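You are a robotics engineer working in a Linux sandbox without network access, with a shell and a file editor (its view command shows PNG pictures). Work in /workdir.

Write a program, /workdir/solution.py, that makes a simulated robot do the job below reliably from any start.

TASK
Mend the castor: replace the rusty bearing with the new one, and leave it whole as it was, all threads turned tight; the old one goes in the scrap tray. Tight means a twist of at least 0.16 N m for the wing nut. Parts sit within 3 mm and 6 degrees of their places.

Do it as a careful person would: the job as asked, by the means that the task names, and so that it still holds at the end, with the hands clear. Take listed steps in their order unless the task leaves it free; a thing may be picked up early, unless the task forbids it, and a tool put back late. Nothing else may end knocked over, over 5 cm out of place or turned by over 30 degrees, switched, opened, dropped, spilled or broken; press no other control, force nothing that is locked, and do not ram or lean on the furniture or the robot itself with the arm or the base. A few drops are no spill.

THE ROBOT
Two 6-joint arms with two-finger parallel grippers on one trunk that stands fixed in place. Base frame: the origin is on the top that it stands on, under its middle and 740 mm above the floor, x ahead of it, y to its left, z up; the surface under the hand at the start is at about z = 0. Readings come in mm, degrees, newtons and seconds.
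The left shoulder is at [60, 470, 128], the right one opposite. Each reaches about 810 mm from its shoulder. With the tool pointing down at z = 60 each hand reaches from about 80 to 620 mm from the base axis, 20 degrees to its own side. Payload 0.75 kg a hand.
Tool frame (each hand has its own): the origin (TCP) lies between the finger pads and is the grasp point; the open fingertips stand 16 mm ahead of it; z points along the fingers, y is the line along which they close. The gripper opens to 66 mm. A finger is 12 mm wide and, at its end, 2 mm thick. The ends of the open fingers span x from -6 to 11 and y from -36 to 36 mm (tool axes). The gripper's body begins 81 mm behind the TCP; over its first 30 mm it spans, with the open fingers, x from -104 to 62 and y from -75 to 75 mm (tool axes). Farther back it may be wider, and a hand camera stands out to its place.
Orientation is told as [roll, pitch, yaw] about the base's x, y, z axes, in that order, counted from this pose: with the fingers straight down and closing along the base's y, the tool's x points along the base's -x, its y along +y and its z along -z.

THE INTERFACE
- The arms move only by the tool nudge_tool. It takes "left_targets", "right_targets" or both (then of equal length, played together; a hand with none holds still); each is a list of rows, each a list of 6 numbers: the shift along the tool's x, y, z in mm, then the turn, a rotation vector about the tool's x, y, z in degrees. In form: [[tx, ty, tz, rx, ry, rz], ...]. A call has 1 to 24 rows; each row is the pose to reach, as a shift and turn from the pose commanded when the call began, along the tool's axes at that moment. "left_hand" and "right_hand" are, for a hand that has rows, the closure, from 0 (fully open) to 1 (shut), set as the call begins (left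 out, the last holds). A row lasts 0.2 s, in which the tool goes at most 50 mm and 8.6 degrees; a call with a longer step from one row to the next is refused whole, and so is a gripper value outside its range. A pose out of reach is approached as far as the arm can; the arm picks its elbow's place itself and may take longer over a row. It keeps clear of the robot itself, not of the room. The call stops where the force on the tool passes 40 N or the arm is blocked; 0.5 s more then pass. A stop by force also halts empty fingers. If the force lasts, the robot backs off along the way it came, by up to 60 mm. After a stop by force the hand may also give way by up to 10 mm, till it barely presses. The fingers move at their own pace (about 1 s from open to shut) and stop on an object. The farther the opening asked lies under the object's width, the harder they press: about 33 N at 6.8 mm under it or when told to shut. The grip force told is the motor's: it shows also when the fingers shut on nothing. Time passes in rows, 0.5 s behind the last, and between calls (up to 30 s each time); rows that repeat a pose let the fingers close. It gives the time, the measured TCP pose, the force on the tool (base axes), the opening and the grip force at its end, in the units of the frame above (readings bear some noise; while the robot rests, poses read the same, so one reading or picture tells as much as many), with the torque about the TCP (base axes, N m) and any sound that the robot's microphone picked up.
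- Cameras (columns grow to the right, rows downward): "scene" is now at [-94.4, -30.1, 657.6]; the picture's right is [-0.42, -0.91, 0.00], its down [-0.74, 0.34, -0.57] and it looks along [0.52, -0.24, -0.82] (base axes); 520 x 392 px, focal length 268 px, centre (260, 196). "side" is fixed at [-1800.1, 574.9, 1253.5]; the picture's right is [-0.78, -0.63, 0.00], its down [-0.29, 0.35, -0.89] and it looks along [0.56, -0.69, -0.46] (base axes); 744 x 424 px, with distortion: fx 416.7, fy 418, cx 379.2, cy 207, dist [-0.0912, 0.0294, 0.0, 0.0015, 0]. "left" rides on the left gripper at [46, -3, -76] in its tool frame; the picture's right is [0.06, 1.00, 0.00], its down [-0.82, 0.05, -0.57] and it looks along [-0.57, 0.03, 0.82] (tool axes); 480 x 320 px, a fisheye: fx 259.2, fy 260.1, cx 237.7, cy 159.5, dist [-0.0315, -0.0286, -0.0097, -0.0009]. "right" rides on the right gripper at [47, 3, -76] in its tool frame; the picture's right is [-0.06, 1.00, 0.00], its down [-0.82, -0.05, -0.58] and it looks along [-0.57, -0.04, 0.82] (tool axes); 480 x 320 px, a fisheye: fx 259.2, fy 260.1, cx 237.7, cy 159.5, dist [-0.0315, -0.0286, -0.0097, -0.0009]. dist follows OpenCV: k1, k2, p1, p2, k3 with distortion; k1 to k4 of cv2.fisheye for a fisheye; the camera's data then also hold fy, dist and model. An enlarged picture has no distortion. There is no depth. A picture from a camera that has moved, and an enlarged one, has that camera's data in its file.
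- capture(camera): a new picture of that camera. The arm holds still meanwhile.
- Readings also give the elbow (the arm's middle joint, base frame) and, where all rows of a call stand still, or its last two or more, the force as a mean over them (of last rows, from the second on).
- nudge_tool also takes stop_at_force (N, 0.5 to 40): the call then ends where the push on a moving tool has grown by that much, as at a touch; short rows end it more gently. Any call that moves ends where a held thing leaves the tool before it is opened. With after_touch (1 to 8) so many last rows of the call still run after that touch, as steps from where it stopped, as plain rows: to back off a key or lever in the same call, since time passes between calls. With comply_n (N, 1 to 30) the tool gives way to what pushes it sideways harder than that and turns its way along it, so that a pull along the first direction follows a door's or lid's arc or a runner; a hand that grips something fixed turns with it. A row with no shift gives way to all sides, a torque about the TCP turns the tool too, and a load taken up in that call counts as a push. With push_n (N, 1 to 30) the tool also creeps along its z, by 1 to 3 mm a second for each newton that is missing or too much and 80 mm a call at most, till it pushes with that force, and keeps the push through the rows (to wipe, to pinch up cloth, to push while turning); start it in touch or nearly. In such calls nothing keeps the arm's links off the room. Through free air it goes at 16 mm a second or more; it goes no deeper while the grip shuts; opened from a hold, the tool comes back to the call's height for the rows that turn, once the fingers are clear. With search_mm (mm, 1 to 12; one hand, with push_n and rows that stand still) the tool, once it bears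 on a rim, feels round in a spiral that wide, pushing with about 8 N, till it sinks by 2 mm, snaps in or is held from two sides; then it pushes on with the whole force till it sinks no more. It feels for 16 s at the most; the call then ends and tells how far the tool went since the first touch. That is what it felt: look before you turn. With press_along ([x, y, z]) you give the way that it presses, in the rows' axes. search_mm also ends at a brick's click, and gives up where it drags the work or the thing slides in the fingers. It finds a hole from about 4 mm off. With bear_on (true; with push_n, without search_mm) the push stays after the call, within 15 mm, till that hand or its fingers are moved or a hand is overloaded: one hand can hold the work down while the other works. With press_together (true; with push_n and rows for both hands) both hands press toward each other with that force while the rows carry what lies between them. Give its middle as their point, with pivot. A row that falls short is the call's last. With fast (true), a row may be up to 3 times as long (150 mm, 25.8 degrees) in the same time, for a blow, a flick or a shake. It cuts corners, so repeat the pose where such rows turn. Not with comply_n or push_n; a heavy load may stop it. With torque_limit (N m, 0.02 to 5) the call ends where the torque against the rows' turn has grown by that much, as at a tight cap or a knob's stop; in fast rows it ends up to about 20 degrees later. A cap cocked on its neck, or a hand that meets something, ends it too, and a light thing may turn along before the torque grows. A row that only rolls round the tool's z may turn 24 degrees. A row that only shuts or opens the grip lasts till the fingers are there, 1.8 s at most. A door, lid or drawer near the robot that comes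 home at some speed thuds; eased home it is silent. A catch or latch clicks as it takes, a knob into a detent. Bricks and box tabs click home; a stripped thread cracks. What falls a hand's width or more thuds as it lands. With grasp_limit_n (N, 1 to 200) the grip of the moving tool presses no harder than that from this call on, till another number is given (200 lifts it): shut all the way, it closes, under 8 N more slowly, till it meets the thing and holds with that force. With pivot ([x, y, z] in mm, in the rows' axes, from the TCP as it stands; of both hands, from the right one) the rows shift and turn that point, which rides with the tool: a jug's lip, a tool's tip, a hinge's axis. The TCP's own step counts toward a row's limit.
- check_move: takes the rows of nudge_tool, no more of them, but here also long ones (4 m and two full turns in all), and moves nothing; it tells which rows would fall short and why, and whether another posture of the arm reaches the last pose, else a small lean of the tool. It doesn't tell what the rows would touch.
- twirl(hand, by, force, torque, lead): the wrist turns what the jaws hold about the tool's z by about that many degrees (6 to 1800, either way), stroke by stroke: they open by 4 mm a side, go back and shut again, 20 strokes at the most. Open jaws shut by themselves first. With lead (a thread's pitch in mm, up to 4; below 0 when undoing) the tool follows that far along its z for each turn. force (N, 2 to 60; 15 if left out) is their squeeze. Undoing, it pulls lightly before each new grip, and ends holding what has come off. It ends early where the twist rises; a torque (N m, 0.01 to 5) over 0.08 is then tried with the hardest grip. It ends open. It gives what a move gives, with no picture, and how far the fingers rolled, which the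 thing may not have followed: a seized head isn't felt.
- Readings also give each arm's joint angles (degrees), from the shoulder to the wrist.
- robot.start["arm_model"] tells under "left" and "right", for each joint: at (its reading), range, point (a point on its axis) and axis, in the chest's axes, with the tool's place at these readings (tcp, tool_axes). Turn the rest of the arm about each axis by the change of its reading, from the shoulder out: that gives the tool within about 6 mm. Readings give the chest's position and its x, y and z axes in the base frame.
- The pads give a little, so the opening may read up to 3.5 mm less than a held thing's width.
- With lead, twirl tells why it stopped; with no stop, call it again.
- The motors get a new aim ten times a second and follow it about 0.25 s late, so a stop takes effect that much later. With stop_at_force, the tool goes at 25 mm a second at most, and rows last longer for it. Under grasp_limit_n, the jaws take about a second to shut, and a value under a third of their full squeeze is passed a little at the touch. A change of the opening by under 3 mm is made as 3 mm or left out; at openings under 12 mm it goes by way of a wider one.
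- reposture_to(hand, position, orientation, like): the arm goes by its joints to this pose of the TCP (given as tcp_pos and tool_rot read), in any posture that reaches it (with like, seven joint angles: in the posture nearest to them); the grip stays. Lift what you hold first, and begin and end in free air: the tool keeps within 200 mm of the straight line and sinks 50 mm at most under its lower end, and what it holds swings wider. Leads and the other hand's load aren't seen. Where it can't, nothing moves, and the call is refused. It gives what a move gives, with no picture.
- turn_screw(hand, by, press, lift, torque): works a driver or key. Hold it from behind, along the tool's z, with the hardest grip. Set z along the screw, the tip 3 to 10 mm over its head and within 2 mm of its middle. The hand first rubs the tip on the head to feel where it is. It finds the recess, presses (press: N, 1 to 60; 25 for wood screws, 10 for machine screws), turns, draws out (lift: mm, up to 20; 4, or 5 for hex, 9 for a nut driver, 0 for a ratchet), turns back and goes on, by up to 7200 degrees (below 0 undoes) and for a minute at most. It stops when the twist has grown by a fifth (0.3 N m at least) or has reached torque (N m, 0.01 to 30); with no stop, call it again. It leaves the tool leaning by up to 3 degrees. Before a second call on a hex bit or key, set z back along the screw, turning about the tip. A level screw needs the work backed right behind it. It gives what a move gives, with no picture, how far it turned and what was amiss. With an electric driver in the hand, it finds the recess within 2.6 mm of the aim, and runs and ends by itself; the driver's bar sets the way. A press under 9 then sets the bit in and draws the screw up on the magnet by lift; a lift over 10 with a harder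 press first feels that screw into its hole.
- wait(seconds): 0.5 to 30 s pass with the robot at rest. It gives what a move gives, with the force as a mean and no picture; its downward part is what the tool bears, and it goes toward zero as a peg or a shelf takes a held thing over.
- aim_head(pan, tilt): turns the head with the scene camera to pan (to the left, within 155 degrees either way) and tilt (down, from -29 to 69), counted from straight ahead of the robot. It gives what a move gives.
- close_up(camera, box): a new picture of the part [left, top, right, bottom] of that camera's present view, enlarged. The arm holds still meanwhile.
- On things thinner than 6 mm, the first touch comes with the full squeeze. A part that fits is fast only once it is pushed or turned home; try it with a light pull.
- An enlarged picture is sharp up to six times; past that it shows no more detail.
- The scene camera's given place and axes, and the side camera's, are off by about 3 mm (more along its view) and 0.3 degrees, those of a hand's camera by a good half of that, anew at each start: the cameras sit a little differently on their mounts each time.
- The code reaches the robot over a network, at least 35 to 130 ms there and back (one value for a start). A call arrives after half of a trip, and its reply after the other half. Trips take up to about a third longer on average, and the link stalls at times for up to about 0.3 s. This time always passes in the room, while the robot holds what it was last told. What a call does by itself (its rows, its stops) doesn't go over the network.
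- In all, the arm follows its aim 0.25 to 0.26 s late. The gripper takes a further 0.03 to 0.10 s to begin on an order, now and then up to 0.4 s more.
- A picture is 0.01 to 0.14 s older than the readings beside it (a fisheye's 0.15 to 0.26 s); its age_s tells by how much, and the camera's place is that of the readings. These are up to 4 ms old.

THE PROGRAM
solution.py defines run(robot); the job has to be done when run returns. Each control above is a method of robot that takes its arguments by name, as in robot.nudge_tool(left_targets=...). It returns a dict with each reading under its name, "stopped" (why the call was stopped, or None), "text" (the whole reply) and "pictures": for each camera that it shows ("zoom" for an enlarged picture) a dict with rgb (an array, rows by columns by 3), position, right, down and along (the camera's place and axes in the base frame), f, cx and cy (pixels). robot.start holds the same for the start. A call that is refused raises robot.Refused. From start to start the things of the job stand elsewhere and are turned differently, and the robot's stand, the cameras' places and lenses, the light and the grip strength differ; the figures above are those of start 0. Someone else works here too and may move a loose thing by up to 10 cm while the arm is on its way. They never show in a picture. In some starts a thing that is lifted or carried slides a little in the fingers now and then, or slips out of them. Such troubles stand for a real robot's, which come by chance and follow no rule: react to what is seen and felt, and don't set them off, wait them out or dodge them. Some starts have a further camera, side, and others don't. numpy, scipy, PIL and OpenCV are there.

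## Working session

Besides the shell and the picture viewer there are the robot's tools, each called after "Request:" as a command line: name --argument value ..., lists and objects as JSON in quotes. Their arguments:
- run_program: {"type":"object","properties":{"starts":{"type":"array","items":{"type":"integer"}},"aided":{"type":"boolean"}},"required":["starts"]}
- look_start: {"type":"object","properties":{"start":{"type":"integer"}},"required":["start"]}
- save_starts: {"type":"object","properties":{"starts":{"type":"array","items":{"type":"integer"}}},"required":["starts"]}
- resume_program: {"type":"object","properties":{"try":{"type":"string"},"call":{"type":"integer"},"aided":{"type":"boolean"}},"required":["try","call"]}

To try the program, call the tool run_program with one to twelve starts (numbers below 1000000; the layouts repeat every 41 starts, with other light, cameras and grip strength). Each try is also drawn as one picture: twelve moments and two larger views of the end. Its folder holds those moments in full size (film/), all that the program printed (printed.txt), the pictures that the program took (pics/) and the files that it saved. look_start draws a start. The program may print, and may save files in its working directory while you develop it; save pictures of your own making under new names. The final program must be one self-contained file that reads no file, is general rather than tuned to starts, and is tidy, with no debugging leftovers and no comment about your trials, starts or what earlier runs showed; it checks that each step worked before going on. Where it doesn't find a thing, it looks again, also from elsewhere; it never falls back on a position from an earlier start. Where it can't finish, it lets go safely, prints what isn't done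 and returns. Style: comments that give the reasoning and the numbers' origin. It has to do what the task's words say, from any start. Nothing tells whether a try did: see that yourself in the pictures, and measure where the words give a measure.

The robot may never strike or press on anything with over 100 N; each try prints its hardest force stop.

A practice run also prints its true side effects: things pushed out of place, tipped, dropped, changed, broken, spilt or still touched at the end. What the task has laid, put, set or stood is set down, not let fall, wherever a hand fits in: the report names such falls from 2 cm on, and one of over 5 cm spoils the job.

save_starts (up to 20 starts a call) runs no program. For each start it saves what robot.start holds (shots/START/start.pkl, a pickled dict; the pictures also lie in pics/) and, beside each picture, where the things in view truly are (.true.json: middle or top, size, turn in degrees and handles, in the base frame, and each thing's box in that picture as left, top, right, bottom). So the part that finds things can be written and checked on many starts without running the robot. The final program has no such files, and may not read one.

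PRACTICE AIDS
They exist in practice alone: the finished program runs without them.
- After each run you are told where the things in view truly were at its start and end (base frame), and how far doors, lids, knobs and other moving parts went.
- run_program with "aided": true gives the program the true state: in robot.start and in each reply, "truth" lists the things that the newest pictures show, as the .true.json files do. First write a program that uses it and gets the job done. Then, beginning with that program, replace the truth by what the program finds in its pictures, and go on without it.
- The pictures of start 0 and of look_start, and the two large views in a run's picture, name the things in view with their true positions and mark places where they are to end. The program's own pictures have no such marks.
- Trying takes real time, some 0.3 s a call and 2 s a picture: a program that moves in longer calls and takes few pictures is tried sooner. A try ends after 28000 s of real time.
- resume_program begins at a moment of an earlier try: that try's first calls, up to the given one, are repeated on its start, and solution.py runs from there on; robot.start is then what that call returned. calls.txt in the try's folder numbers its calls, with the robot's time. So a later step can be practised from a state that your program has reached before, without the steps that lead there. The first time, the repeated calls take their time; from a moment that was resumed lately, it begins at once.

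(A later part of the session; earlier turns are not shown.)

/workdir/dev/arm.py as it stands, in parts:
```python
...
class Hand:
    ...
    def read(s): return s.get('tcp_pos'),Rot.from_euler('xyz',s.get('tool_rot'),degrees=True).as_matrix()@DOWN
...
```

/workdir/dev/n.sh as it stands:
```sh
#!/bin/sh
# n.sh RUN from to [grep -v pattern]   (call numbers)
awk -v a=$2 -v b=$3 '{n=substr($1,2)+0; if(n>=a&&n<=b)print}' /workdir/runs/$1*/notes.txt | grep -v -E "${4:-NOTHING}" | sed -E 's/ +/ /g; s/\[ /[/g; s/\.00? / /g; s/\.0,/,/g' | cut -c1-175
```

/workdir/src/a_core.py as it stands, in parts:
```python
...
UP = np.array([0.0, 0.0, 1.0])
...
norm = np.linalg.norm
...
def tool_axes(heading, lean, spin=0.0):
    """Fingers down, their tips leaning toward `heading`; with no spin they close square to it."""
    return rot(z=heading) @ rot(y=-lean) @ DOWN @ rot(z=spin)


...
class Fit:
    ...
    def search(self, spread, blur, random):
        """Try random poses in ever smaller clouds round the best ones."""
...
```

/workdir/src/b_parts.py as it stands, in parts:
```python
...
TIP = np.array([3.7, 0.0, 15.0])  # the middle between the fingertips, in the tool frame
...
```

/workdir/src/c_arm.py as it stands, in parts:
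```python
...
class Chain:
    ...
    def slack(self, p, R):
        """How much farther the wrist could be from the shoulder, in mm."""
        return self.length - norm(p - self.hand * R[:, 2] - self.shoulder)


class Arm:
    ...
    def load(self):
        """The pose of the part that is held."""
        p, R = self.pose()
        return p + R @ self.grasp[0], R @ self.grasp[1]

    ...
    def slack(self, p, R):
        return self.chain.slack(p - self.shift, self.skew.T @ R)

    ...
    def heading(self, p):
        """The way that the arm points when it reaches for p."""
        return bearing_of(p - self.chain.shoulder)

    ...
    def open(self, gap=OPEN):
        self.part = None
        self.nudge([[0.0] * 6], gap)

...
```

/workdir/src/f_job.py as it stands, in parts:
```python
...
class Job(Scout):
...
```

```bash
cd /workdir; cat src/a_core.py
```

```text
"""Mends the castor: takes it apart down to the rusty bearing, scraps that, and builds it up anew.

The head's camera tells where things lie. The arms' readings are millimetres and degrees off, so
each grip and each threading is guided by the hand's own camera: the parts' outlines are fitted
to the picture's edges, and the readings are corrected by the result. Units: mm, degrees, N.
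"""
import itertools

import cv2
import numpy as np
from scipy import ndimage
from scipy.spatial.transform import Rotation

UP = np.array([0.0, 0.0, 1.0])
FLAT = np.array([1.0, 1.0, 0.0])
LEVEL = np.eye(3)
DOWN = np.diag([-1.0, 1.0, -1.0])  # the tool's axes at roll = pitch = yaw = 0
norm = np.linalg.norm


class Mishap(Exception):
    """A step went otherwise than planned: look again, and try anew."""


class Impasse(Exception):
    """The job can't be finished."""


def unit(v):
    return np.asarray(v, float) / np.maximum(norm(v, axis=-1, keepdims=True), 1e-12)


def rot(x=0.0, y=0.0, z=0.0):
    """The matrix of a rotation vector in degrees."""
    return Rotation.from_rotvec([x, y, z], degrees=True).as_matrix()


def rotvec(R):
    return Rotation.from_matrix(R).as_rotvec(degrees=True)


def bearing_of(v):
    """The compass angle of a vector about the vertical, in degrees."""
    return np.degrees(np.arctan2(v[1], v[0]))


def toward(angle):
    return rot(z=angle)[:, 0]


def circle(radius, count=12):
    return radius * np.array([toward(360 * i / count) for i in range(count)])


def wrap(angle, period=360.0):
    return (angle + period / 2) % period - period / 2


def tilt_of(axis):
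    return np.degrees(np.arccos(np.clip(axis[2], -1, 1)))


def righting(axis):
    """The shortest rotation that makes a unit vector vertical."""
    return rot(*unit(np.cross(axis, UP)) * tilt_of(axis))


def tool_axes(heading, lean, spin=0.0):
    """Fingers down, their tips leaning toward `heading`; with no spin they close square to it."""
    return rot(z=heading) @ rot(y=-lean) @ DOWN @ rot(z=spin)


# ---------------------------------------------------------------------------------------------
# Pictures, and shapes fitted to their edges
# ---------------------------------------------------------------------------------------------

class View:
    """A picture with its camera, pinhole or fisheye."""

    def __init__(self, picture, camera, mat_hue):
        self.rgb, self.camera, self.mat_hue = np.asarray(picture["rgb"]), camera, mat_hue
        self.size = np.array(self.rgb.shape[1::-1])
        self.p = np.array(picture["position"], float)
        u, _, vt = np.linalg.svd(np.array([picture[k] for k in ("right", "down", "along")]).T)
        self.R = u @ vt
        self.f = np.array([picture["f"], picture.get("fy", picture["f"])], float)
        self.c = np.array([picture["cx"], picture["cy"]]) - 0.5  # array indices are pixel centres
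        self.dist = picture["dist"] if picture.get("model") == "fisheye" else None
        self.blockers = []  # shapes in the way, with their poses in the camera's frame
        self.gradients = {}

    def stretch(self, angle):
        return 1 + sum(k * angle ** (2 * i + 2) for i, k in enumerate(self.dist))

    def project(self, points):
        q = (np.asarray(points, float) - self.p) @ self.R
        if self.dist is None:
            return q[..., :2] / np.maximum(q[..., 2:], 1e-3) * self.f + self.c
        # The fisheye's polynomial holds to 1.2 rad, which lies beyond the picture's corners.
        angle = np.minimum(np.arctan2(norm(q[..., :2], axis=-1, keepdims=True), q[..., 2:]), 1.2)
        return unit(q[..., :2]) * angle * self.stretch(angle) * self.f + self.c

    def ray(self, pixels):
        m = (np.asarray(pixels, float) - self.c) / self.f
        radius = norm(m, axis=-1, keepdims=True)
        angle = np.arctan(radius)
        if self.dist is not None:
            for _ in range(12):
                angle = np.minimum(radius / self.stretch(angle), 1.2)
        return np.concatenate([unit(m) * np.sin(angle), np.cos(angle)], -1) @ self.R.T

    def on_plane(self, pixels, z):
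        ray = self.ray(pixels)
        return self.p + ray * (z - self.p[2]) / np.minimum(ray[..., 2:], -1e-3)

    def put_right(self, fit, place):
        """Move the camera so that what was fitted stands upright at `place`."""
        back = righting(fit.R[:, 2])
        self.p, self.R = place + back @ (self.p - fit.p), back @ self.R

    def block(self, shape, p, R):
        self.blockers.append((shape, self.R.T @ (p - self.p), self.R.T @ R))

    def shows(self, points):
        pixels, sight = self.project(points), (points - self.p) @ self.R
        seen = ((pixels > 3) & (pixels < self.size - 4)).all(-1)
        for shape, p, R in self.blockers:
            # Only the stretch of each line of sight that passes the shape needs to be followed.
            near = unit(sight[seen]) * np.minimum(norm(sight[seen], axis=1, keepdims=True), norm(p) + 35)
            seen[seen] = ~shape.hides((near - p) @ R, -R.T @ p)
        return seen

    def colour(self, points):
        """Red and blue against green, in logarithms and counted from the mat's, and log brightness.

        The first two are a hue that stays the same in shadow and under any colour cast.
        """
        image = np.log(cv2.GaussianBlur(self.rgb.astype(np.float32), (0, 0), 1.0) + 6)
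        red, green, blue = np.moveaxis(sample(image, np.atleast_3d(self.project(points).T).T), -1, 0)
        colour = np.stack([red - green, blue - green, (red + green + blue) / 3], -1)
        return colour.reshape(np.shape(points)) - [*self.mat_hue, 0]

    def edge_strength(self, pixels, normals, offsets, blur):
        """For each edge point, how much of an edge along it there is at each offset across it."""
        if blur not in self.gradients:
            # The root evens out the contrast between dark and bright parts.
            image = np.sqrt(self.rgb.astype(np.float32) / 255 + 0.02)
            image = cv2.GaussianBlur(image, (0, 0), blur)
            self.gradients[blur] = [cv2.Sobel(image, -1, dx, 1 - dx, ksize=1) * blur / 2
                                    for dx in (1, 0)]
        nx, ny = normals[:, None, :1], normals[:, None, 1:]
        across = pixels[:, None] + normals[:, None] * np.asarray(offsets)[:, None]
        along = np.concatenate([ny, -nx], -1) * 1.5 * blur
        gx, gy = (sum(sample(g, across + k * along) for k in (-1, 0, 1)) / 3
                  for g in self.gradients[blur])
        return np.maximum(norm(gx * nx + gy * ny, axis=2) - 1.5 * norm(gx * ny - gy * nx, axis=2), 0)


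def sample(image, pixels):
    pixels = np.asarray(pixels, np.float32)
    return cv2.remap(image, pixels[..., 0], pixels[..., 1], cv2.INTER_LINEAR)


class Turned:
    """A solid of revolution about z; its outline runs anticlockwise in (radius, height)."""
    CELL = 0.2  # mm, of the raster that tells inside from outside
    STEP = 1.6  # mm between edge points

    def __init__(self, outline):
        self.outline = np.array(outline, float)
        self.floor = self.outline[:, 1].min() - 1
        corners = (self.outline - [0, self.floor]) / self.CELL
        corners[corners[:, 0] == 0, 0] = -10
        raster = np.zeros(corners.max(0)[::-1].astype(int) + 5, np.uint8)
        cv2.fillPoly(raster, [np.round(corners * 16).astype(np.int32)], 1, shift=4)
        # Shrunk by a cell, so that a solid doesn't hide its own visible edges.
        self.raster = cv2.erode(raster, np.ones((3, 3), np.uint8)).astype(bool)

    def section(self, radius, height):
        rows, columns = self.raster.shape
        return self.raster[np.clip(np.round((height - self.floor) / self.CELL), 0, rows - 1).astype(int),
                           np.minimum(np.round(radius / self.CELL), columns - 1).astype(int)]

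    def holds(self, points):
        return self.section(np.hypot(points[..., 0], points[..., 1]), points[..., 2])

    def edges(self, eye):
        """Points, tangents and weights of the contours and sharp rims that face the eye."""
        sides = np.roll(self.outline, -1, 0) - self.outline
        normals = unit(sides[:, ::-1] * [1, -1])
        eye_radius, eye_angle = max(np.hypot(*eye[:2]), 1e-6), np.arctan2(eye[1], eye[0])
        for i, (r, z) in enumerate(self.outline):
            if r > 0:
                t = np.linspace(0, 2 * np.pi, int(2 * np.pi * r / self.STEP), endpoint=False)
                before, after = (n[0] * (eye_radius * np.cos(t) - r) + n[1] * (eye[2] - z) > 0
                                 for n in (normals[i - 1], normals[i]))
                contour = (before != after) & (sides[i - 1] @ normals[i] > 0)
                keep = contour | (before & after & (normals[i - 1] @ normals[i] < 0.8))
                t = t[keep] + eye_angle
                # A rim between two visible faces is fainter and less sure than a contour.
                yield (np.c_[r * np.cos(t), r * np.sin(t), np.full(len(t), z)],
                       np.c_[-np.sin(t), np.cos(t), 0 * t], np.where(contour[keep], 1, 0.5))
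            count = int(norm(sides[i]) / self.STEP + 0.5)
            if normals[i, 0] > 1e-3 and count:
                cosine = (r - normals[i, 1] * (eye[2] - z) / normals[i, 0]) / eye_radius
                line = self.outline[i] + np.outer((np.arange(count) + 0.5) / count, sides[i])
                for sign in (1, -1) if abs(cosine) < 1 else ():
                    plane = np.array([toward(np.degrees(eye_angle + sign * np.arccos(cosine))), UP])
                    yield line @ plane, np.tile(unit(sides[i]) @ plane, (count, 1)), np.ones(count)


class Wings(Turned):
    """Two flat wings along x with that outline and thickness."""

    def __init__(self, outline, thickness):
        super().__init__(outline)
        self.half = thickness / 2

    def holds(self, points):
        return self.section(abs(points[..., 0]), points[..., 2]) & (abs(points[..., 1]) < self.half - 0.2)

    def edges(self, eye):
        for start, side in zip(self.outline, np.diff(self.outline, axis=0)):
            count = int(norm(side) / self.STEP + 1)
            line = start + np.outer((np.arange(count) + 0.5) / count, side)
            for plane in (np.array([[1.0, 0, 0], UP]), np.array([[-1.0, 0, 0], UP])):
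                for y in (-self.half, self.half):
                    yield (line @ plane + [0, y, 0], np.tile(unit(side) @ plane, (count, 1)),
                           np.full(count, 0.7))


class Box:
    """A block between two corners, perhaps with another one as a hollow in it."""

    def __init__(self, low, high, hollow=None):
        self.low, self.high, self.hollow = np.array(low, float), np.array(high, float), hollow

    def holds(self, points, skin=0.3):
        inside = ((points > self.low + skin) & (points < self.high - skin)).all(-1)
        return inside & ~self.hollow.holds(points, -skin) if self.hollow else inside

    def edges(self, eye):
        """The level edges, short of the corners, which may be rounded."""
        for axis, across in ((0, 1), (1, 0)):
            along = np.arange(self.low[axis] + 7, self.high[axis] - 7, 4.0)
            for side, level in itertools.product((self.low, self.high), repeat=2):
                points = np.outer(along, LEVEL[axis]) + side[across] * LEVEL[across] + level[2] * UP
                yield points, np.tile(LEVEL[axis], (len(along), 1)), np.ones(len(along))
        if self.hollow:
            yield from self.hollow.edges(eye)


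class Shape:
    """Solids, each with its offset from the shape's origin."""
    STRIDES = np.r_[np.arange(0.5, 10, 0.5), np.arange(10, 120, 1.2)]  # mm along a line of sight

    def __init__(self, solids=(), placed=()):
        self.solids = [(solid, np.zeros(3)) for solid in solids] + list(placed)

    def hides(self, points, eye):
        sight = points[:, None] + unit(eye - points)[:, None] * self.STRIDES[:, None]
        return np.any([solid.holds(sight - at).any(1) for solid, at in self.solids], 0)

    def edges(self, eye):
        pieces = [(points + at, tangents, weights) for solid, at in self.solids
                  for points, tangents, weights in solid.edges(eye - at)]
        points, tangents, weights = map(np.concatenate, zip(*pieces))
        seen = ~self.hides(points, eye)
        return points[seen], tangents[seen], weights[seen]


class Fit:
    """The pose (p, R) at which a shape's edges lie best on a picture's, near a first guess.

    `play` (mm) and `turn` (degrees, about `pivot`) tell how unsure that guess is along the
    base's axes. `quality` is the share of the visible edges that the picture bears out.
    """
    # A shape in its true pose has some 0.7 to 0.9, since steel mirrors the mat and so loses
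    # edges; chance gives up to about 0.45.
    GOOD, FAIR = 0.65, 0.52

    def __init__(self, view, shape, p, R, play, turn, pivot=(0, 0, 0)):
        self.view, self.shape, self.pivot = view, shape, np.array(pivot, float)
        self.p, self.R, self.moved, self.quality = np.array(p, float), R, np.zeros(6), 0.0
        self.prior = np.r_[np.broadcast_to(play, 3), np.broadcast_to(turn, 3)] + 1e-4
        spread, random = np.diag(self.prior), np.random.default_rng(0)
        for blur in (2.0, 1.4):
            if not self.linearise():
                return
            self.search(spread, blur, random)
            # What is left to find afterwards: half the first guess's spread, or some 3 pixels.
            known = np.diag(4 / self.prior ** 2) + self.J.T @ self.J / len(self.J) / 9
            spread = np.linalg.cholesky(np.linalg.inv(known))
        for reach in (4.0, 3.0, 2.5, 2.5):
            if not self.linearise():
                return
            self.refine(reach)

    def linearise(self):
        """Project the edges; J tells how far each moves across itself per mm and degree."""
        view = self.view
        points, tangents, weights = self.shape.edges(self.R.T @ (view.p - self.p))
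        points, tangents = points @ self.R.T + self.p, tangents @ self.R.T
        seen = view.shows(points)
        points, tangents, self.weights = points[seen], tangents[seen], weights[seen]
        self.pixels = view.project(points)
        self.normals = unit(view.project(points + 0.05 * tangents) - self.pixels)[:, ::-1] * [-1, 1]
        shift = np.stack([((view.project(points + 0.05 * axis) - self.pixels) * self.normals).sum(1)
                          for axis in np.eye(3)], 1) / 0.05
        self.J = np.c_[shift, np.radians(np.cross(points - self.p - self.R @ self.pivot, shift))]
        return len(points) >= 20

    def step(self, change):
        pivot = self.p + self.R @ self.pivot
        self.R = rot(*change[3:]) @ self.R
        self.p = pivot + change[:3] - self.R @ self.pivot
        self.moved += change

    def search(self, spread, blur, random):
        """Try random poses in ever smaller clouds round the best ones."""
        reach = int(np.clip(3 * norm(self.J @ spread, axis=1).max() + 4, 6, 90))
        strength = self.view.edge_strength(self.pixels, self.normals,
                                           np.arange(-reach, reach + 0.1, 0.5), blur)
        strength /= strength + 0.015  # about the picture's grain: any clear edge counts alike
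        strength -= 0.7 * ndimage.uniform_filter1d(strength, 41, axis=1, mode="nearest")  # clutter
        strength *= self.weights[:, None] / self.weights.sum()
        best = np.zeros((1, 6))
        for scale, count in ((1, 5000), (0.4, 2500), (0.2, 1500), (0.08, 1000)):
            cloud = random.normal(size=(count, 6)) @ spread.T * scale
            tried = np.vstack([best, best[random.integers(len(best), size=count)] + cloud])
            cells = np.clip(np.round((tried @ self.J.T + reach) * 2), 0, 4 * reach).astype(int)
            score = strength[np.arange(len(strength)), cells].sum(1)
            score -= 0.004 * (((self.moved + tried) / self.prior) ** 2).sum(1)
            best = tried[np.argsort(-score)[:max(3, int(60 * scale))]]
        self.step(best[0])

    def refine(self, reach):
        """Pull each point to the nearest clear edge within `reach` pixels, by robust least squares."""
        offsets = np.arange(-reach - 0.5, reach + 0.6, 0.5)
        strength = self.view.edge_strength(self.pixels, self.normals, offsets, 1.0)
        middle = strength[:, 1:-1]
        appeal = middle / (middle + 0.02) * np.exp(-0.85 * (offsets[1:-1] / reach) ** 2)
        appeal *= (middle >= strength[:, :-2]) & (middle > strength[:, 2:])
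        peak = appeal.argmax(1) + 1
        a, b, c = (strength[np.arange(len(peak)), peak + k] for k in (-1, 0, 1))
        clear = np.clip(b / 0.012 - 0.25, 0, 1) * (appeal.max(1) > 0)
        miss = np.where(clear > 0, offsets[peak] + 0.25 * (a - c) / np.minimum(a - 2 * b + c, -1e-9), 0)
        change = np.zeros(6)
        for _ in range(5):
            # Neighbouring points err alike, so all together count as 60 at most.
            w = self.weights * clear * min(1, 60 / len(miss)) / (1 + ((miss - self.J @ change) / 0.9) ** 2) ** 2
            change = np.linalg.solve(self.J.T @ (self.J * w[:, None]) + np.diag(self.prior ** -2),
                                     self.J.T @ (w * miss) - self.moved / self.prior ** 2)
        self.step(change)
        self.borne_out = (clear > 0.3) & (abs(miss - self.J @ change) < 1.5)
        self.quality = self.weights @ self.borne_out / self.weights.sum()


def find_pose(view, shape, p, R, play, turn, pivot=(0, 0, 0)):
    """A Fit; where the first guess proves too far off, one that is begun from a wider search."""
    best = Fit(view, shape, p, R, play, turn, pivot)
    for wider in (2, 4):
        if best.quality < Fit.GOOD:
            rough = Fit(view, shape, p, R, np.multiply(play, wider), np.multiply(turn, wider ** 0.7), pivot)
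            fine = Fit(view, shape, rough.p, rough.R, play, turn, pivot)
            best = fine if fine.quality > best.quality + 0.05 else best
    return best
```

```bash
cd /workdir; ls runs | tail -12; dev/n.sh 047_start10 371 410 'wing nut q|identify|colour|trim|shift'
```

```text
039_start13
040_start13
041_start13
042_start13
043_start13
044_start13
045_start0
046_start0
047_start0
047_start10
047_start11
047_start31
[371] l line<pick_up 6 tip [249.5 61.7 59.3] F [0. 0. -7.] Tz 0.03 gap 49.40 j7 19 
[371] == STEP new bearing held -> on the castor t 570 cpu 22
[372] l swing<travel 12 tip [302.3 141.5 254. ] F [-1. -1. -7.] Tz 0.11 gap 49.40 j7 -1 
[373] l swing<travel 10 tip [356.7 70.6 246.5] F [-8. 12. -8.] Tz -0.11 gap 49.30 j7 -1 
[374] fit 62 check_load<sight new bearing q 0.93 moved [0.6 -1. 0.6 -0.7 -0.1 -0. ] p [356.6 71.4 244.4] tilt 0.7 TRUE [351, 72, 249.0] 244 -71 1
[374] fit 62 sight<put_on Turned q 0.68 moved [0.2 -0.5 -0.6 -0.1 -0.1 -0. ] p [355.6 69.3 -0.6] tilt 0.2
[375] l line<reach 6 tip [357.1 69.1 222.5] F [6. -7. 3.] Tz -0.11 gap 49.30 j7 -0 
[379] fit 63 check_load<sight new bearing q 0.91 moved [0.2 0. -0.2 -0.1 0. 0. ] p [353.7 72.1 216.1] tilt 0.7 TRUE [348, 72, 220.0] 215 -71 1
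[379] fit 63 sight<poise Turned q 0.68 moved [0.4 -0.4 -0.1 0.1 0.2 -0. ] p [354.9 70.2 -0.1] tilt 0.2
[384] fit 64 check_load<sight new bearing q 0.93 moved [0.1 0.1 -0.1 0.1 -0. -0. ] p [355.7 70.2 218.9] tilt 0.6 TRUE [351, 70, 223.0] 218 -71 1
[384] fit 64 sight<poise Turned q 0.64 moved [-0. 0.1 -0.3 -0.1 0.1 -0. ] p [354.8 70.1 -0.3] tilt 0.1
[384] fit 64 sight<poise Turned q 0.67 moved [0.1 0. -1. -0.1 -0. -0. ] p [355.1 69.9 -1. ] tilt 0.1
[384] fit 64 sight<poise Turned q 0.71 moved [0. -0. -0.2 -0. -0. 0. ] p [355.3 69.8 -1.2] tilt 0.1
[385] l line<thread_on 7 tip [355.3 69. 213.3] F [5. -9. 9.] Tz 0.02 gap 49.40 j7 -0 
[386] fit 65 check_load<sight new bearing q 0.92 moved [-0.3 -0. 0. 0.1 -0. -0. ] p [355.3 69.8 210.8] tilt 1.2 TRUE [351, 70, 214.0] 208 -71 1
[386] fit 65 sight<thread_on Turned q 0.76 moved [0. -0.5 -0.1 0.5 0.4 -0. ] p [353.8 71.1 -0.1] tilt 0.7
[387] l press<thread_on 4 tip [354.9 70. 213.4] F [3. -5. 5.] Tz 0.04 gap 49.30 j7 -0 2
[388] l line<thread_on 3 tip [354.1 71. 216.4] F [-4. 5. -6.] Tz 0.02 gap 49.30 j7 0 
[393] fit 66 check_load<sight new bearing q 0.92 moved [0.2 -0.1 0.2 -0.1 -0. -0. ] p [354.8 70.1 217.4] tilt 1.1 TRUE [350, 69, 220.0] 215 -71 1
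[393] fit 66 sight<poise Turned q 0.79 moved [0.3 -0.2 -0.2 0.3 0. -0. ] p [355.4 70.7 -0.2] tilt 0.3
[394] l line<thread_on 6 tip [355.1 69.3 214.8] F [1. -0. 14.] Tz -0.04 gap 49.30 j7 -0 
[395] fit 67 check_load<sight new bearing q 0.91 moved [-0.4 0.4 -0.3 -0. -0. 0. ] p [354.7 70.4 212.3] tilt 1.1 TRUE [351, 69, 215.0] 210 -71 0
[395] fit 67 sight<thread_on Turned q 0.80 moved [-0.2 0.1 -0.5 0.2 0.1 -0. ] p [354.6 70.8 -0.5] tilt 0.2
[396] l press<thread_on 4 tip [354.5 70.1 213.8] F [-4. 8. 2.] Tz -0.02 gap 49.30 j7 -0 2
[397] l line<thread_on 3 tip [354.4 70.2 213.7] F [-8. 9. -11.] Tz -0.07 gap 49.30 j7 -0 
[402] fit 68 check_load<sight new bearing q 0.89 moved [0.5 -0.4 0.2 0.1 0. 0. ] p [356.1 70.3 221.2] tilt 0.7 TRUE [352, 68, 223.0] 218 -71 1
[402] fit 68 sight<poise Turned q 0.84 moved [0.4 -0.2 -0.2 0. -0.2 0. ] p [355.9 70.1 -0.2] tilt 0.2
[407] fit 69 check_load<sight new bearing q 0.89 moved [-0.2 0. -0.1 -0.1 -0.1 -0. ] p [355.1 71.2 218.3] tilt 0.9 TRUE [351, 69, 220.0] 215 -71 2
[407] fit 69 sight<poise Turned q 0.83 moved [0.1 -0.1 -0.2 0.1 0. -0. ] p [355.1 70.4 -0.2] tilt 0.1
```

```bash
cd /workdir; dev/n.sh 047_start11 120 156 'wing nut q|identify|colour|shift' | cut -c1-150 | head -80
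```

```text
[120] l open<stroke 1 tip [342.8 15.5 211.7] F [-5. 8. -5.] Tz -0.09 gap 66 j7 87 
[121] l roll<stroke 8 tip [349.4 19.8 206.9] F [0. -3. -1.] Tz 0.09 gap 66 j7 -88 
[122] fit 21 sight<gauge Turned q 0.84 moved [0.3 -0.5 0.1 -0.2 -0.1 0. ] p [347.8 16.1 0.1] tilt 0.2
[123] l roll<grip_nut 1 tip [349.5 19.4 207.2] F [7. -12. 3.] Tz 0.08 gap 66 j7 -88 
[124] l trim<reach 4 tip [350.2 19.4 213.5] F [-6. 10. -8.] Tz 0.06 gap 66 j7 -89 
[125] l trim<reach 4 tip [352.2 17.9 208.8] F [6. -12. 4.] Tz -0.15 gap 66 j7 -88 
[126] l trim<reach 4 tip [351.1 18.4 205.2] F [10. -15. 6.] Tz -0.09 gap 66 j7 -88 
[127] l take<grip_nut 1 tip [350.6 18. 207.2] F [11. -17. 10.] Tz 0.07 gap 22.60 j7 -88 
[128] l roll<turn_nut 8 tip [343.5 14.1 208. ] F [-10. 13. -8.] Tz -0.16 gap 22.60 j7 87 
[129] l open<stroke 1 tip [343.2 14.8 208.1] F [2. -4. 2.] Tz -0.08 gap 66 j7 88 
[130] l roll<stroke 8 tip [349.9 19.9 208.4] F [1. -2. 0.] Tz 0.08 gap 66 j7 -87 
[131] fit 22 sight<gauge Turned q 0.82 moved [0.2 0.7 -0.2 0.1 -0.1 -0. ] p [347.8 17.9 -0.2] tilt 0.1
[132] l roll<grip_nut 1 tip [350.3 18. 204.9] F [11. -16. 7.] Tz 0.06 gap 66 j7 -94 
[133] l trim<reach 4 tip [350.1 20.6 211. ] F [-5. 6. -6.] Tz 0.06 gap 66 j7 -94 
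[134] l trim<reach 4 tip [350.7 19.4 210.2] F [-2. 3. -2.] Tz -0.13 gap 66 j7 -94 
[135] l take<grip_nut 1 tip [351. 17.6 210.4] F [10. -16. 10.] Tz 0.01 gap 22.60 j7 -94 
[136] l roll<turn_nut 9 tip [344.1 14.5 212.5] F [-0. -1. -1.] Tz -0.10 gap 22.10 j7 87 
[137] l open<stroke 1 tip [343.7 14.8 207.4] F [-2. 2. -4.] Tz -0.09 gap 65.70 j7 87 
[138] l roll<stroke 8 tip [350.2 18.7 211.4] F [7. -10. 6.] Tz 0.14 gap 65.70 j7 -88 
[139] fit 23 sight<gauge Turned q 0.88 moved [-0.6 -0.1 -0. -0.1 0.2 -0. ] p [346.2 16.7 -0. ] tilt 0.2
[140] l roll<grip_nut 1 tip [350.9 18.5 211.1] F [7. -14. 6.] Tz 0.11 gap 65.70 j7 -89 
[141] l take<grip_nut 1 tip [351.1 18.2 210.3] F [1. -2. 0.] Tz 0.05 gap 22.30 j7 -89 
[142] l roll<turn_nut 8 tip [343.5 14.7 213.2] F [-0. 0. -2.] Tz -0.07 gap 22.20 j7 87 
[143] l open<stroke 1 tip [343.9 14.2 207.6] F [4. -6. 1.] Tz -0.14 gap 65.50 j7 87 
[144] l roll<stroke 8 tip [350.3 18.8 206.7] F [4. -6. 1.] Tz 0.06 gap 65.50 j7 -88 
[145] fit 24 sight<gauge Turned q 0.82 moved [0.1 0.3 0.1 0.1 -0. -0. ] p [347.6 17.6 0.1] tilt 0.1
[146] l roll<grip_nut 1 tip [349.8 19.6 211.3] F [-6. 10. -7.] Tz 0.09 gap 65.50 j7 -92 
[147] l take<grip_nut 1 tip [351.1 17.6 209.7] F [9. -15. 7.] Tz -0.03 gap 22.30 j7 -93 
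[148] l roll<unscrew 5 tip [345.3 20.8 214.7] F [-9. 15. -9.] Tz -0.09 gap 22.20 j7 -1 
[149] l line<unscrew 3 tip [344.9 20.4 228.7] F [-10. 15. -9.] Tz 0.08 gap 22.20 j7 -1 
[149] !! MISHAP a straight move would lead out of reach line<unscrew<advance<persist
[149] !! MISHAP a straight move would lead out of reach line<reach<draw_off<withdraw
[149] !! MISHAP a straight move would lead out of reach line<reach<draw_off<withdraw
[149] !! MISHAP a straight move would lead out of reach line<reach<draw_off<withdraw
[149] !! MISHAP a straight move would lead out of reach line<reach<draw_off<withdraw
[149] !! MISHAP a straight move would lead out of reach line<reach<draw_off<withdraw
[149] !! MISHAP a straight move would lead out of reach line<reach<draw_off<withdraw
[149] !! MISHAP a straight move would lead out of reach line<reach<draw_off<withdraw
[149] !! MISHAP a straight move would lead out of reach line<reach<draw_off<withdraw
```

```bash
cd /workdir; cat > /tmp/t.py <<'E'
import pickle,types,glob,json
exec(''.join(open(f).read() for f in sorted(glob.glob('src/*.py'))))
np.set_printoptions(precision=1,suppress=True,linewidth=170)
st=pickle.load(open('shots/11/start.pkl','rb'))
J=Job(types.SimpleNamespace(start=st))
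for c in ((350,20),(400,70),(350,70),(300,20),(300,70),(350,-30),(300,-30)):
    c=np.array([*c,0.]); arm=min(J.arms,key=lambda a:norm(a.chain.shoulder-c))
    print(c,arm.side,arm.chain.length,arm.chain.hand)
    for h in (204+6,213+6,228,242):
        place=c+(h+TIP[2])*UP
        print('  ',h,[round(arm.slack(place,tool_axes(arm.heading(place),l))) for l in (0,2,4,6,8,10,12,15,20)])
for n in range(0,60,6):
    st=pickle.load(open('shots/%d/start.pkl'%n,'rb')); J=Job(types.SimpleNamespace(start=st)); print(n,[a.chain.shoulder for a in J.arms],J.arms[0].chain.length)
E
python /tmp/t.py; dev/n.sh 047_start11 20 60 'wing nut q|identify|colour|shift' | cut -c1-150 | head -60
```

```text
[350.  20.   0.] left 605.8416441518725 199.72748934485708
   210 [-6, 0, 6, 13, 19, 26, 32, 42, 59]
   219 [-11, -4, 2, 8, 14, 21, 27, 37, 54]
   228 [-15, -9, -3, 3, 10, 16, 23, 33, 49]
   242 [-22, -16, -10, -4, 2, 9, 15, 25, 42]
[400.  70.   0.] left 605.8416441518725 199.72748934485708
   210 [3, 9, 15, 22, 28, 34, 41, 51, 68]
   219 [-2, 5, 11, 17, 23, 30, 36, 46, 63]
   228 [-6, 0, 6, 12, 19, 25, 31, 41, 58]
   242 [-13, -7, -1, 5, 11, 17, 24, 34, 50]
[350.  70.   0.] left 605.8416441518725 199.72748934485708
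   210 [30, 36, 42, 48, 54, 61, 67, 77, 94]
   219 [25, 31, 37, 43, 49, 56, 62, 72, 89]
   228 [20, 26, 32, 38, 44, 51, 57, 67, 84]
   242 [13, 18, 24, 30, 37, 43, 49, 59, 75]
[300.  20.   0.] left 605.8416441518725 199.72748934485708
   210 [16, 22, 28, 34, 41, 47, 54, 64, 80]
   219 [11, 17, 24, 30, 36, 42, 49, 59, 76]
   228 [7, 13, 19, 25, 31, 38, 44, 54, 71]
   242 [-1, 5, 11, 17, 23, 30, 36, 46, 62]
[300.  70.   0.] left 605.8416441518725 199.72748934485708
   210 [53, 59, 65, 71, 77, 84, 90, 100, 116]
   219 [48, 54, 60, 66, 72, 79, 85, 95, 111]
   228 [43, 49, 55, 61, 67, 73, 80, 89, 106]
   242 [35, 41, 47, 53, 59, 65, 71, 81, 97]
[350. -30.   0.] right 605.9058985699637 199.83828462033992
   210 [1, 7, 13, 20, 26, 33, 39, 49, 66]
   219 [-3, 3, 9, 15, 21, 28, 34, 44, 61]
   228 [-8, -2, 4, 10, 17, 23, 30, 40, 56]
   242 [-15, -9, -3, 3, 9, 16, 22, 32, 48]
[300. -30.   0.] right 605.9058985699637 199.83828462033992
   210 [23, 29, 36, 42, 48, 55, 61, 71, 88]
   219 [19, 25, 31, 37, 43, 50, 56, 66, 83]
   228 [14, 20, 26, 32, 38, 45, 51, 61, 78]
   242 [6, 12, 18, 24, 31, 37, 43, 53, 69]
0 [array([ 59.8, 470.1, 127.9]), array([  60.2, -469.9,  127.9])] 605.9753242946292
6 [array([ 59.9, 469.8, 128. ]), array([  59.9, -470.2,  128. ])] 605.8830986473051
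12 [array([ 60.1, 470. , 128.1]), array([  60.1, -470. ,  128.1])] 605.8275593952083
18 [array([ 60. , 470. , 128.1]), array([  60. , -470. ,  128.1])] 605.9348089517626
24 [array([ 60. , 469.9, 127.9]), array([  60. , -470.1,  127.9])] 605.9317356340072
30 [array([ 60. , 470. , 127.9]), array([  60. , -470. ,  127.9])] 605.8870303600231
36 [array([ 59.9, 470.1, 127.8]), array([  59.9, -469.9,  127.8])] 605.858343628903
42 [array([ 60. , 470.2, 127.9]), array([  60. , -469.8,  127.9])] 605.8866770116377
48 [array([ 60.1, 470.2, 127.9]), array([  60.1, -469.8,  127.9])] 605.8275593952083
54 [array([ 60.1, 470. , 128. ]), array([  60.1, -470. ,  128. ])] 605.8920744410557
[20] l trim<reach 4 tip [347.7 21. 203.2] F [4. -4. 3.] Tz -0.07 gap 66 j7 -30 
[21] l trim<reach 4 tip [347.9 21.1 198.2] F [7. -9. 5.] Tz -0.08 gap 66 j7 -30 
[22] l take<grip_nut 1 tip [347.6 21.3 198.3] F [1. -0. 0.] Tz -0.08 gap 22.10 j7 -30 
[23] l roll<turn_nut 6 tip [342.5 14.1 198.4] F [-9. 14. -12.] Tz -0.10 gap 21.80 j7 87 
[24] l open<stroke 1 tip [341.8 14.3 197.9] F [6. -8. 2.] Tz -0.12 gap 65.80 j7 87 
[25] l roll<stroke 8 tip [347.9 19.3 195.5] F [-2. 2. -3.] Tz 0.05 gap 65.80 j7 -87 
[26] fit 8 sight<gauge Turned q 0.82 moved [0.1 1.7 -1.2 0.3 -0.5 0. ] p [348.9 19.5 -1.2] tilt 0.6
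[27] l roll<grip_nut 7 tip [341.7 16.1 201.9] F [-8. 12. -6.] Tz -0.13 gap 65.80 j7 48 
[28] l trim<reach 4 tip [344.3 18.4 197.6] F [-9. 12. -5.] Tz -0.11 gap 65.80 j7 49 
[29] l trim<reach 4 tip [345. 17.4 198.7] F [8. -14. 6.] Tz -0.05 gap 65.80 j7 49 
[30] l trim<reach 4 tip [343.3 17.8 201.9] F [-8. 13. -7.] Tz -0.01 gap 65.80 j7 49 
[31] l take<grip_nut 1 tip [342.4 15.9 200.4] F [0. 0. 0.] Tz 0.09 gap 22.30 j7 49 
[32] l roll<turn_nut 2 tip [343.2 12.7 200.5] F [-4. 5. -3.] Tz -0.14 gap 22.30 j7 87 
[33] l open<stroke 1 tip [343.2 14.3 202. ] F [2. -3. 0.] Tz -0.11 gap 66 j7 88 
[34] l roll<stroke 8 tip [349.4 17.5 201.5] F [2. -4. 1.] Tz 0.12 gap 66 j7 -88 
[35] fit 9 sight<gauge Turned q 0.88 moved [0.3 -0.5 -0.5 -0.2 -0.3 -0. ] p [348.5 15.8 -0.5] tilt 0.4
[36] l roll<grip_nut 1 tip [349.6 18.5 204. ] F [1. -2. 2.] Tz 0.11 gap 66 j7 -92 
[37] l trim<reach 4 tip [350.9 20. 198.9] F [-2. 4. -1.] Tz -0.11 gap 66 j7 -92 
[38] l take<grip_nut 1 tip [352.3 18.6 199.6] F [-10. 12. -4.] Tz 0 gap 22.30 j7 -92 
[39] l roll<turn_nut 8 tip [342.5 13. 199.5] F [2. -4. 1.] Tz -0.13 gap 22.30 j7 86 
[40] l open<stroke 1 tip [343.1 16.7 199.3] F [-6. 8. -4.] Tz -0.09 gap 65.80 j7 87 
[41] l roll<stroke 8 tip [349.9 20.8 199.8] F [3. -8. 5.] Tz 0.11 gap 65.80 j7 -88 
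[42] fit 10 sight<gauge Turned q 0.83 moved [-0.2 -0.5 -0.4 0. 0.1 -0. ] p [347.1 16.6 -0.4] tilt 0.1
[43] l roll<grip_nut 1 tip [349.2 22. 201.2] F [-10. 15. -6.] Tz 0.07 gap 65.80 j7 -93 
[44] l trim<reach 4 tip [351.1 18.5 197.8] F [5. -6. 5.] Tz 0.10 gap 65.80 j7 -94 
[45] l trim<reach 4 tip [350.1 19.1 203. ] F [-11. 16. -8.] Tz -0.07 gap 65.80 j7 -93 
[46] l trim<reach 4 tip [350.4 18.8 200.1] F [4. -7. 4.] Tz -0.04 gap 65.80 j7 -93 
[47] l take<grip_nut 1 tip [351.9 18.2 197.6] F [8. -12. 7.] Tz 0.08 gap 22.30 j7 -93 
[48] l roll<turn_nut 9 tip [343.6 13.4 198. ] F [-7. 8. -2.] Tz -0.14 gap 22.30 j7 87 
[49] l open<stroke 1 tip [344.2 15.1 196.7] F [-4. 6. -4.] Tz -0.12 gap 65.80 j7 88 
[50] l roll<stroke 8 tip [350.2 19.3 200.3] F [1. -0. 2.] Tz 0.11 gap 65.80 j7 -87 
[51] fit 11 sight<gauge Turned q 0.86 moved [0.4 -0.2 0.3 0.4 -0. 0. ] p [347.9 18. 0.3] tilt 0.4
[52] l roll<grip_nut 1 tip [350.2 19.8 200.9] F [-10. 16. -7.] Tz 0.08 gap 65.80 j7 -94 
[53] l take<grip_nut 1 tip [350.5 18. 196.6] F [-10. 13. -6.] Tz 0.04 gap 22.30 j7 -94 
[54] l roll<turn_nut 9 tip [343.8 14.6 197.5] F [-9. 15. -9.] Tz -0.08 gap 22.30 j7 86 
[55] l open<stroke 1 tip [343.9 14.6 197.6] F [2. -3. 0.] Tz -0.13 gap 66 j7 87 
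[56] l roll<stroke 8 tip [350.2 20.1 192.6] F [-4. 6. -7.] Tz 0.13 gap 66 j7 -87 
[57] fit 12 sight<gauge Turned q 0.86 moved [-0.5 0.7 0.7 -0.1 -0.1 0. ] p [347.2 17.6 0.7] tilt 0.1
[58] l roll<grip_nut 1 tip [351.5 17.9 192.1] F [8. -12. 4.] Tz 0.07 gap 66 j7 -92 
[59] l line<reach 4 tip [352.5 19.4 199.7] F [6. -9. 2.] Tz 0.01 gap 66 j7 -92 
[60] l trim<reach 4 tip [349.9 18.8 202.5] F [6. -8. -1.] Tz -0.10 gap 66 j7 -92 
```

```bash
cd /workdir; cat > /tmp/t.py <<'E'
import re,glob,sys,numpy as np
for f in sorted(glob.glob('runs/04[0-9]*/notes.txt')):
    L=[l for l in open(f) if ' tip [' in l]
    d={'take':[], 'open':[], 'turn':[], 'back':[]}; prev=None; cas=None
    for l in L:
        t=np.array(re.search(r'tip \[([^\]]*)\]',l).group(1).split(),float)
        if prev is not None:
            for k,p in (('take','take<grip_nut'),('open','open<stroke'),('turn','roll<turn_nut'),('back','roll<stroke')):
                if p in l: d[k].append(t[2]-prev[2]); cas=t
        prev=t
    if d['take']: print(f,cas,{k:(len(v),round(np.std(v),1),round(max(map(abs,v)),1)) for k,v in d.items() if v})
E
python /tmp/t.py; sed -n 40,62p runs/047_start11/calls.txt | cut -c1-260
```

```text
runs/044_start13/notes.txt [345.8  68.3 199.2] {'take': (13, np.float64(0.7), np.float64(1.9)), 'open': (13, np.float64(0.7), np.float64(2.0)), 'turn': (15, np.float64(0.3), np.float64(0.9)), 'back': (13, np.float64(1.1), np.float64(2.5))}
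runs/045_start0/notes.txt [300.  -34.1 193.7] {'take': (4, np.float64(1.9), np.float64(2.7)), 'turn': (21, np.float64(0.2), np.float64(0.5))}
runs/046_start0/notes.txt [303.  -35.5 197.8] {'take': (10, np.float64(0.7), np.float64(1.7)), 'turn': (67, np.float64(0.1), np.float64(0.5))}
runs/047_start0/notes.txt [307.4 -36.4 197.8] {'take': (33, np.float64(1.3), np.float64(3.9)), 'open': (31, np.float64(1.1), np.float64(3.6)), 'turn': (34, np.float64(0.5), np.float64(1.0)), 'back': (31, np.float64(1.3), np.float64(3.2))}
runs/047_start10/notes.txt [357.4  73.1 206.8] {'take': (20, np.float64(1.2), np.float64(2.5)), 'open': (18, np.float64(0.7), np.float64(2.5)), 'turn': (18, np.float64(0.6), np.float64(2.5)), 'back': (18, np.float64(1.1), np.float64(2.6))}
runs/047_start11/notes.txt [351.1  17.6 209.7] {'take': (17, np.float64(2.7), np.float64(8.0)), 'open': (15, np.float64(2.5), np.float64(5.6)), 'turn': (16, np.float64(1.2), np.float64(4.6)), 'back': (15, np.float64(2.7), np.float64(5.0))}
runs/047_start31/notes.txt [349.1  71.2 209.5] {'take': (16, np.float64(1.3), np.float64(3.3)), 'open': (15, np.float64(0.9), np.float64(2.2)), 'turn': (15, np.float64(0.6), np.float64(1.6)), 'back': (15, np.float64(1.5), np.float64(4.6))}
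40 60.0 s nudge_tool
41 62.2 s nudge_tool
42 62.2 s close_up
43 63.4 s nudge_tool
44 64.8 s nudge_tool
45 66.2 s nudge_tool
46 67.6 s nudge_tool
47 70.0 s nudge_tool
48 72.5 s nudge_tool
49 73.8 s nudge_tool
50 76.0 s nudge_tool
51 76.1 s close_up
52 77.3 s nudge_tool
53 79.6 s nudge_tool
54 82.0 s nudge_tool
55 83.2 s nudge_tool
56 85.4 s nudge_tool
57 85.5 s close_up
58 86.7 s nudge_tool
59 88.0 s nudge_tool
60 89.4 s nudge_tool
61 91.8 s nudge_tool
62 94.4 s nudge_tool
```

```bash
cd /workdir; cat > /tmp/t.py <<'E'
import re,glob,sys,numpy as np,collections
for f in sorted(glob.glob('runs/04[2-9]*/notes.txt')):
    D=collections.defaultdict(list)
    for l in open(f):
        m=re.search(r'fit \d+ check_load<sight (.*) q ([\d.]+) .* p \[([^\]]*)\] .*TRUE \[[^\]]*\] (\d+)',l)
        if m and float(m.group(2))>.6: D[m.group(1)].append(round(float(m.group(3).split()[2])-int(m.group(4)),1))
    if D: print(f[5:16]); [print('   ',k,v[:16]) for k,v in D.items()]
E
python /tmp/t.py; grep -n -E "STEP|MISHAP" runs/047_start0/notes.txt | cut -c1-120 | sed -n '14,50p'
```

```text
044_start13
    new bearing [0.1, 0.0, 1.1]
    top race [1.2, 0.1, 3.3]
    dust cover [0.6, 2.6]
    steel sleeve [0.4, -1.4, -0.5, -0.5]
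    red bumper [0.2, -0.5, 0.4, 0.8]
    thick washer [-1.9, -0.1, -0.7]
    wing nut [-0.3, 1.2]
047_start0/
    new bearing [0.3, 0.6, 1.7, 1.8, 1.1, 2.3, 2.0, 1.8, 2.6, 2.0, 1.6, 2.7, 2.7, 2.6, 2.3, 3.1]
    top race [2.8, 2.2, 1.5]
    dust cover [2.7, 2.3, 2.6, 3.3, 2.3, 2.6]
    steel sleeve [0.3, 0.7, -0.7, 0.1]
    red bumper [1.1, 1.1, 0.0]
    thick washer [0.5, 0.9, 0.8, 0.5, 0.2, 0.9, 0.4, 0.5, 0.2, 0.5, 0.2, 0.5, 0.6, 0.7, 0.5]
    wing nut [-0.7, 1.4, 1.8]
047_start10
    new bearing [0.4, 1.1, 0.9, 2.8, 2.4, 2.3, 3.2, 3.3, 3.4, 4.2, 3.9, 4.7, 4.8, 4.3, 3.6, 4.1]
557:[292] == STEP top race held -> aside t 454 cpu 24
570:[302] == STEP rusty bearing stem -> in the scrap tray t 472 cpu 25
602:[327] == STEP rusty bearing held -> in the scrap tray t 523 cpu 26
616:[336] == STEP new bearing lying -> on the castor t 541 cpu 26
633:[349] == STEP new bearing held -> on the castor t 559 cpu 26
685:[384] !! MISHAP the new bearing doesn't go on thread_on<put_on<advance<persist
687:[385] == STEP new bearing held -> on the castor t 603 cpu 27
741:[420] !! MISHAP the new bearing doesn't go on thread_on<put_on<advance<persist
744:[422] == STEP new bearing held -> on the castor t 644 cpu 28
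780:[448] == STEP new bearing stem -> on the castor t 693 cpu 29
804:[463] == STEP top race lying -> on the castor t 714 cpu 29
823:[478] == STEP top race held -> on the castor t 737 cpu 30
854:[497] == STEP dust cover lying -> on the castor t 767 cpu 30
871:[510] == STEP dust cover held -> on the castor t 785 cpu 31
922:[543] == STEP steel sleeve lying -> on the castor t 830 cpu 32
939:[556] == STEP steel sleeve held -> on the castor t 850 cpu 33
974:[577] == STEP red bumper lying -> on the castor t 881 cpu 34
988:[587] == STEP red bumper held -> on the castor t 896 cpu 34
1019:[606] == STEP thick washer lying -> on the castor t 924 cpu 35
1036:[619] == STEP thick washer held -> on the castor t 943 cpu 36
1099:[659] !! MISHAP the thick washer doesn't go on thread_on<put_on<advance<persist
1101:[660] == STEP thick washer held -> on the castor t 993 cpu 38
1137:[682] == STEP wing nut lying -> on the castor t 1020 cpu 39
1159:[696] == STEP wing nut held -> on the castor t 1042 cpu 40
1186:[713] == STEP wing nut stem -> on the castor t 1065 cpu 41
```

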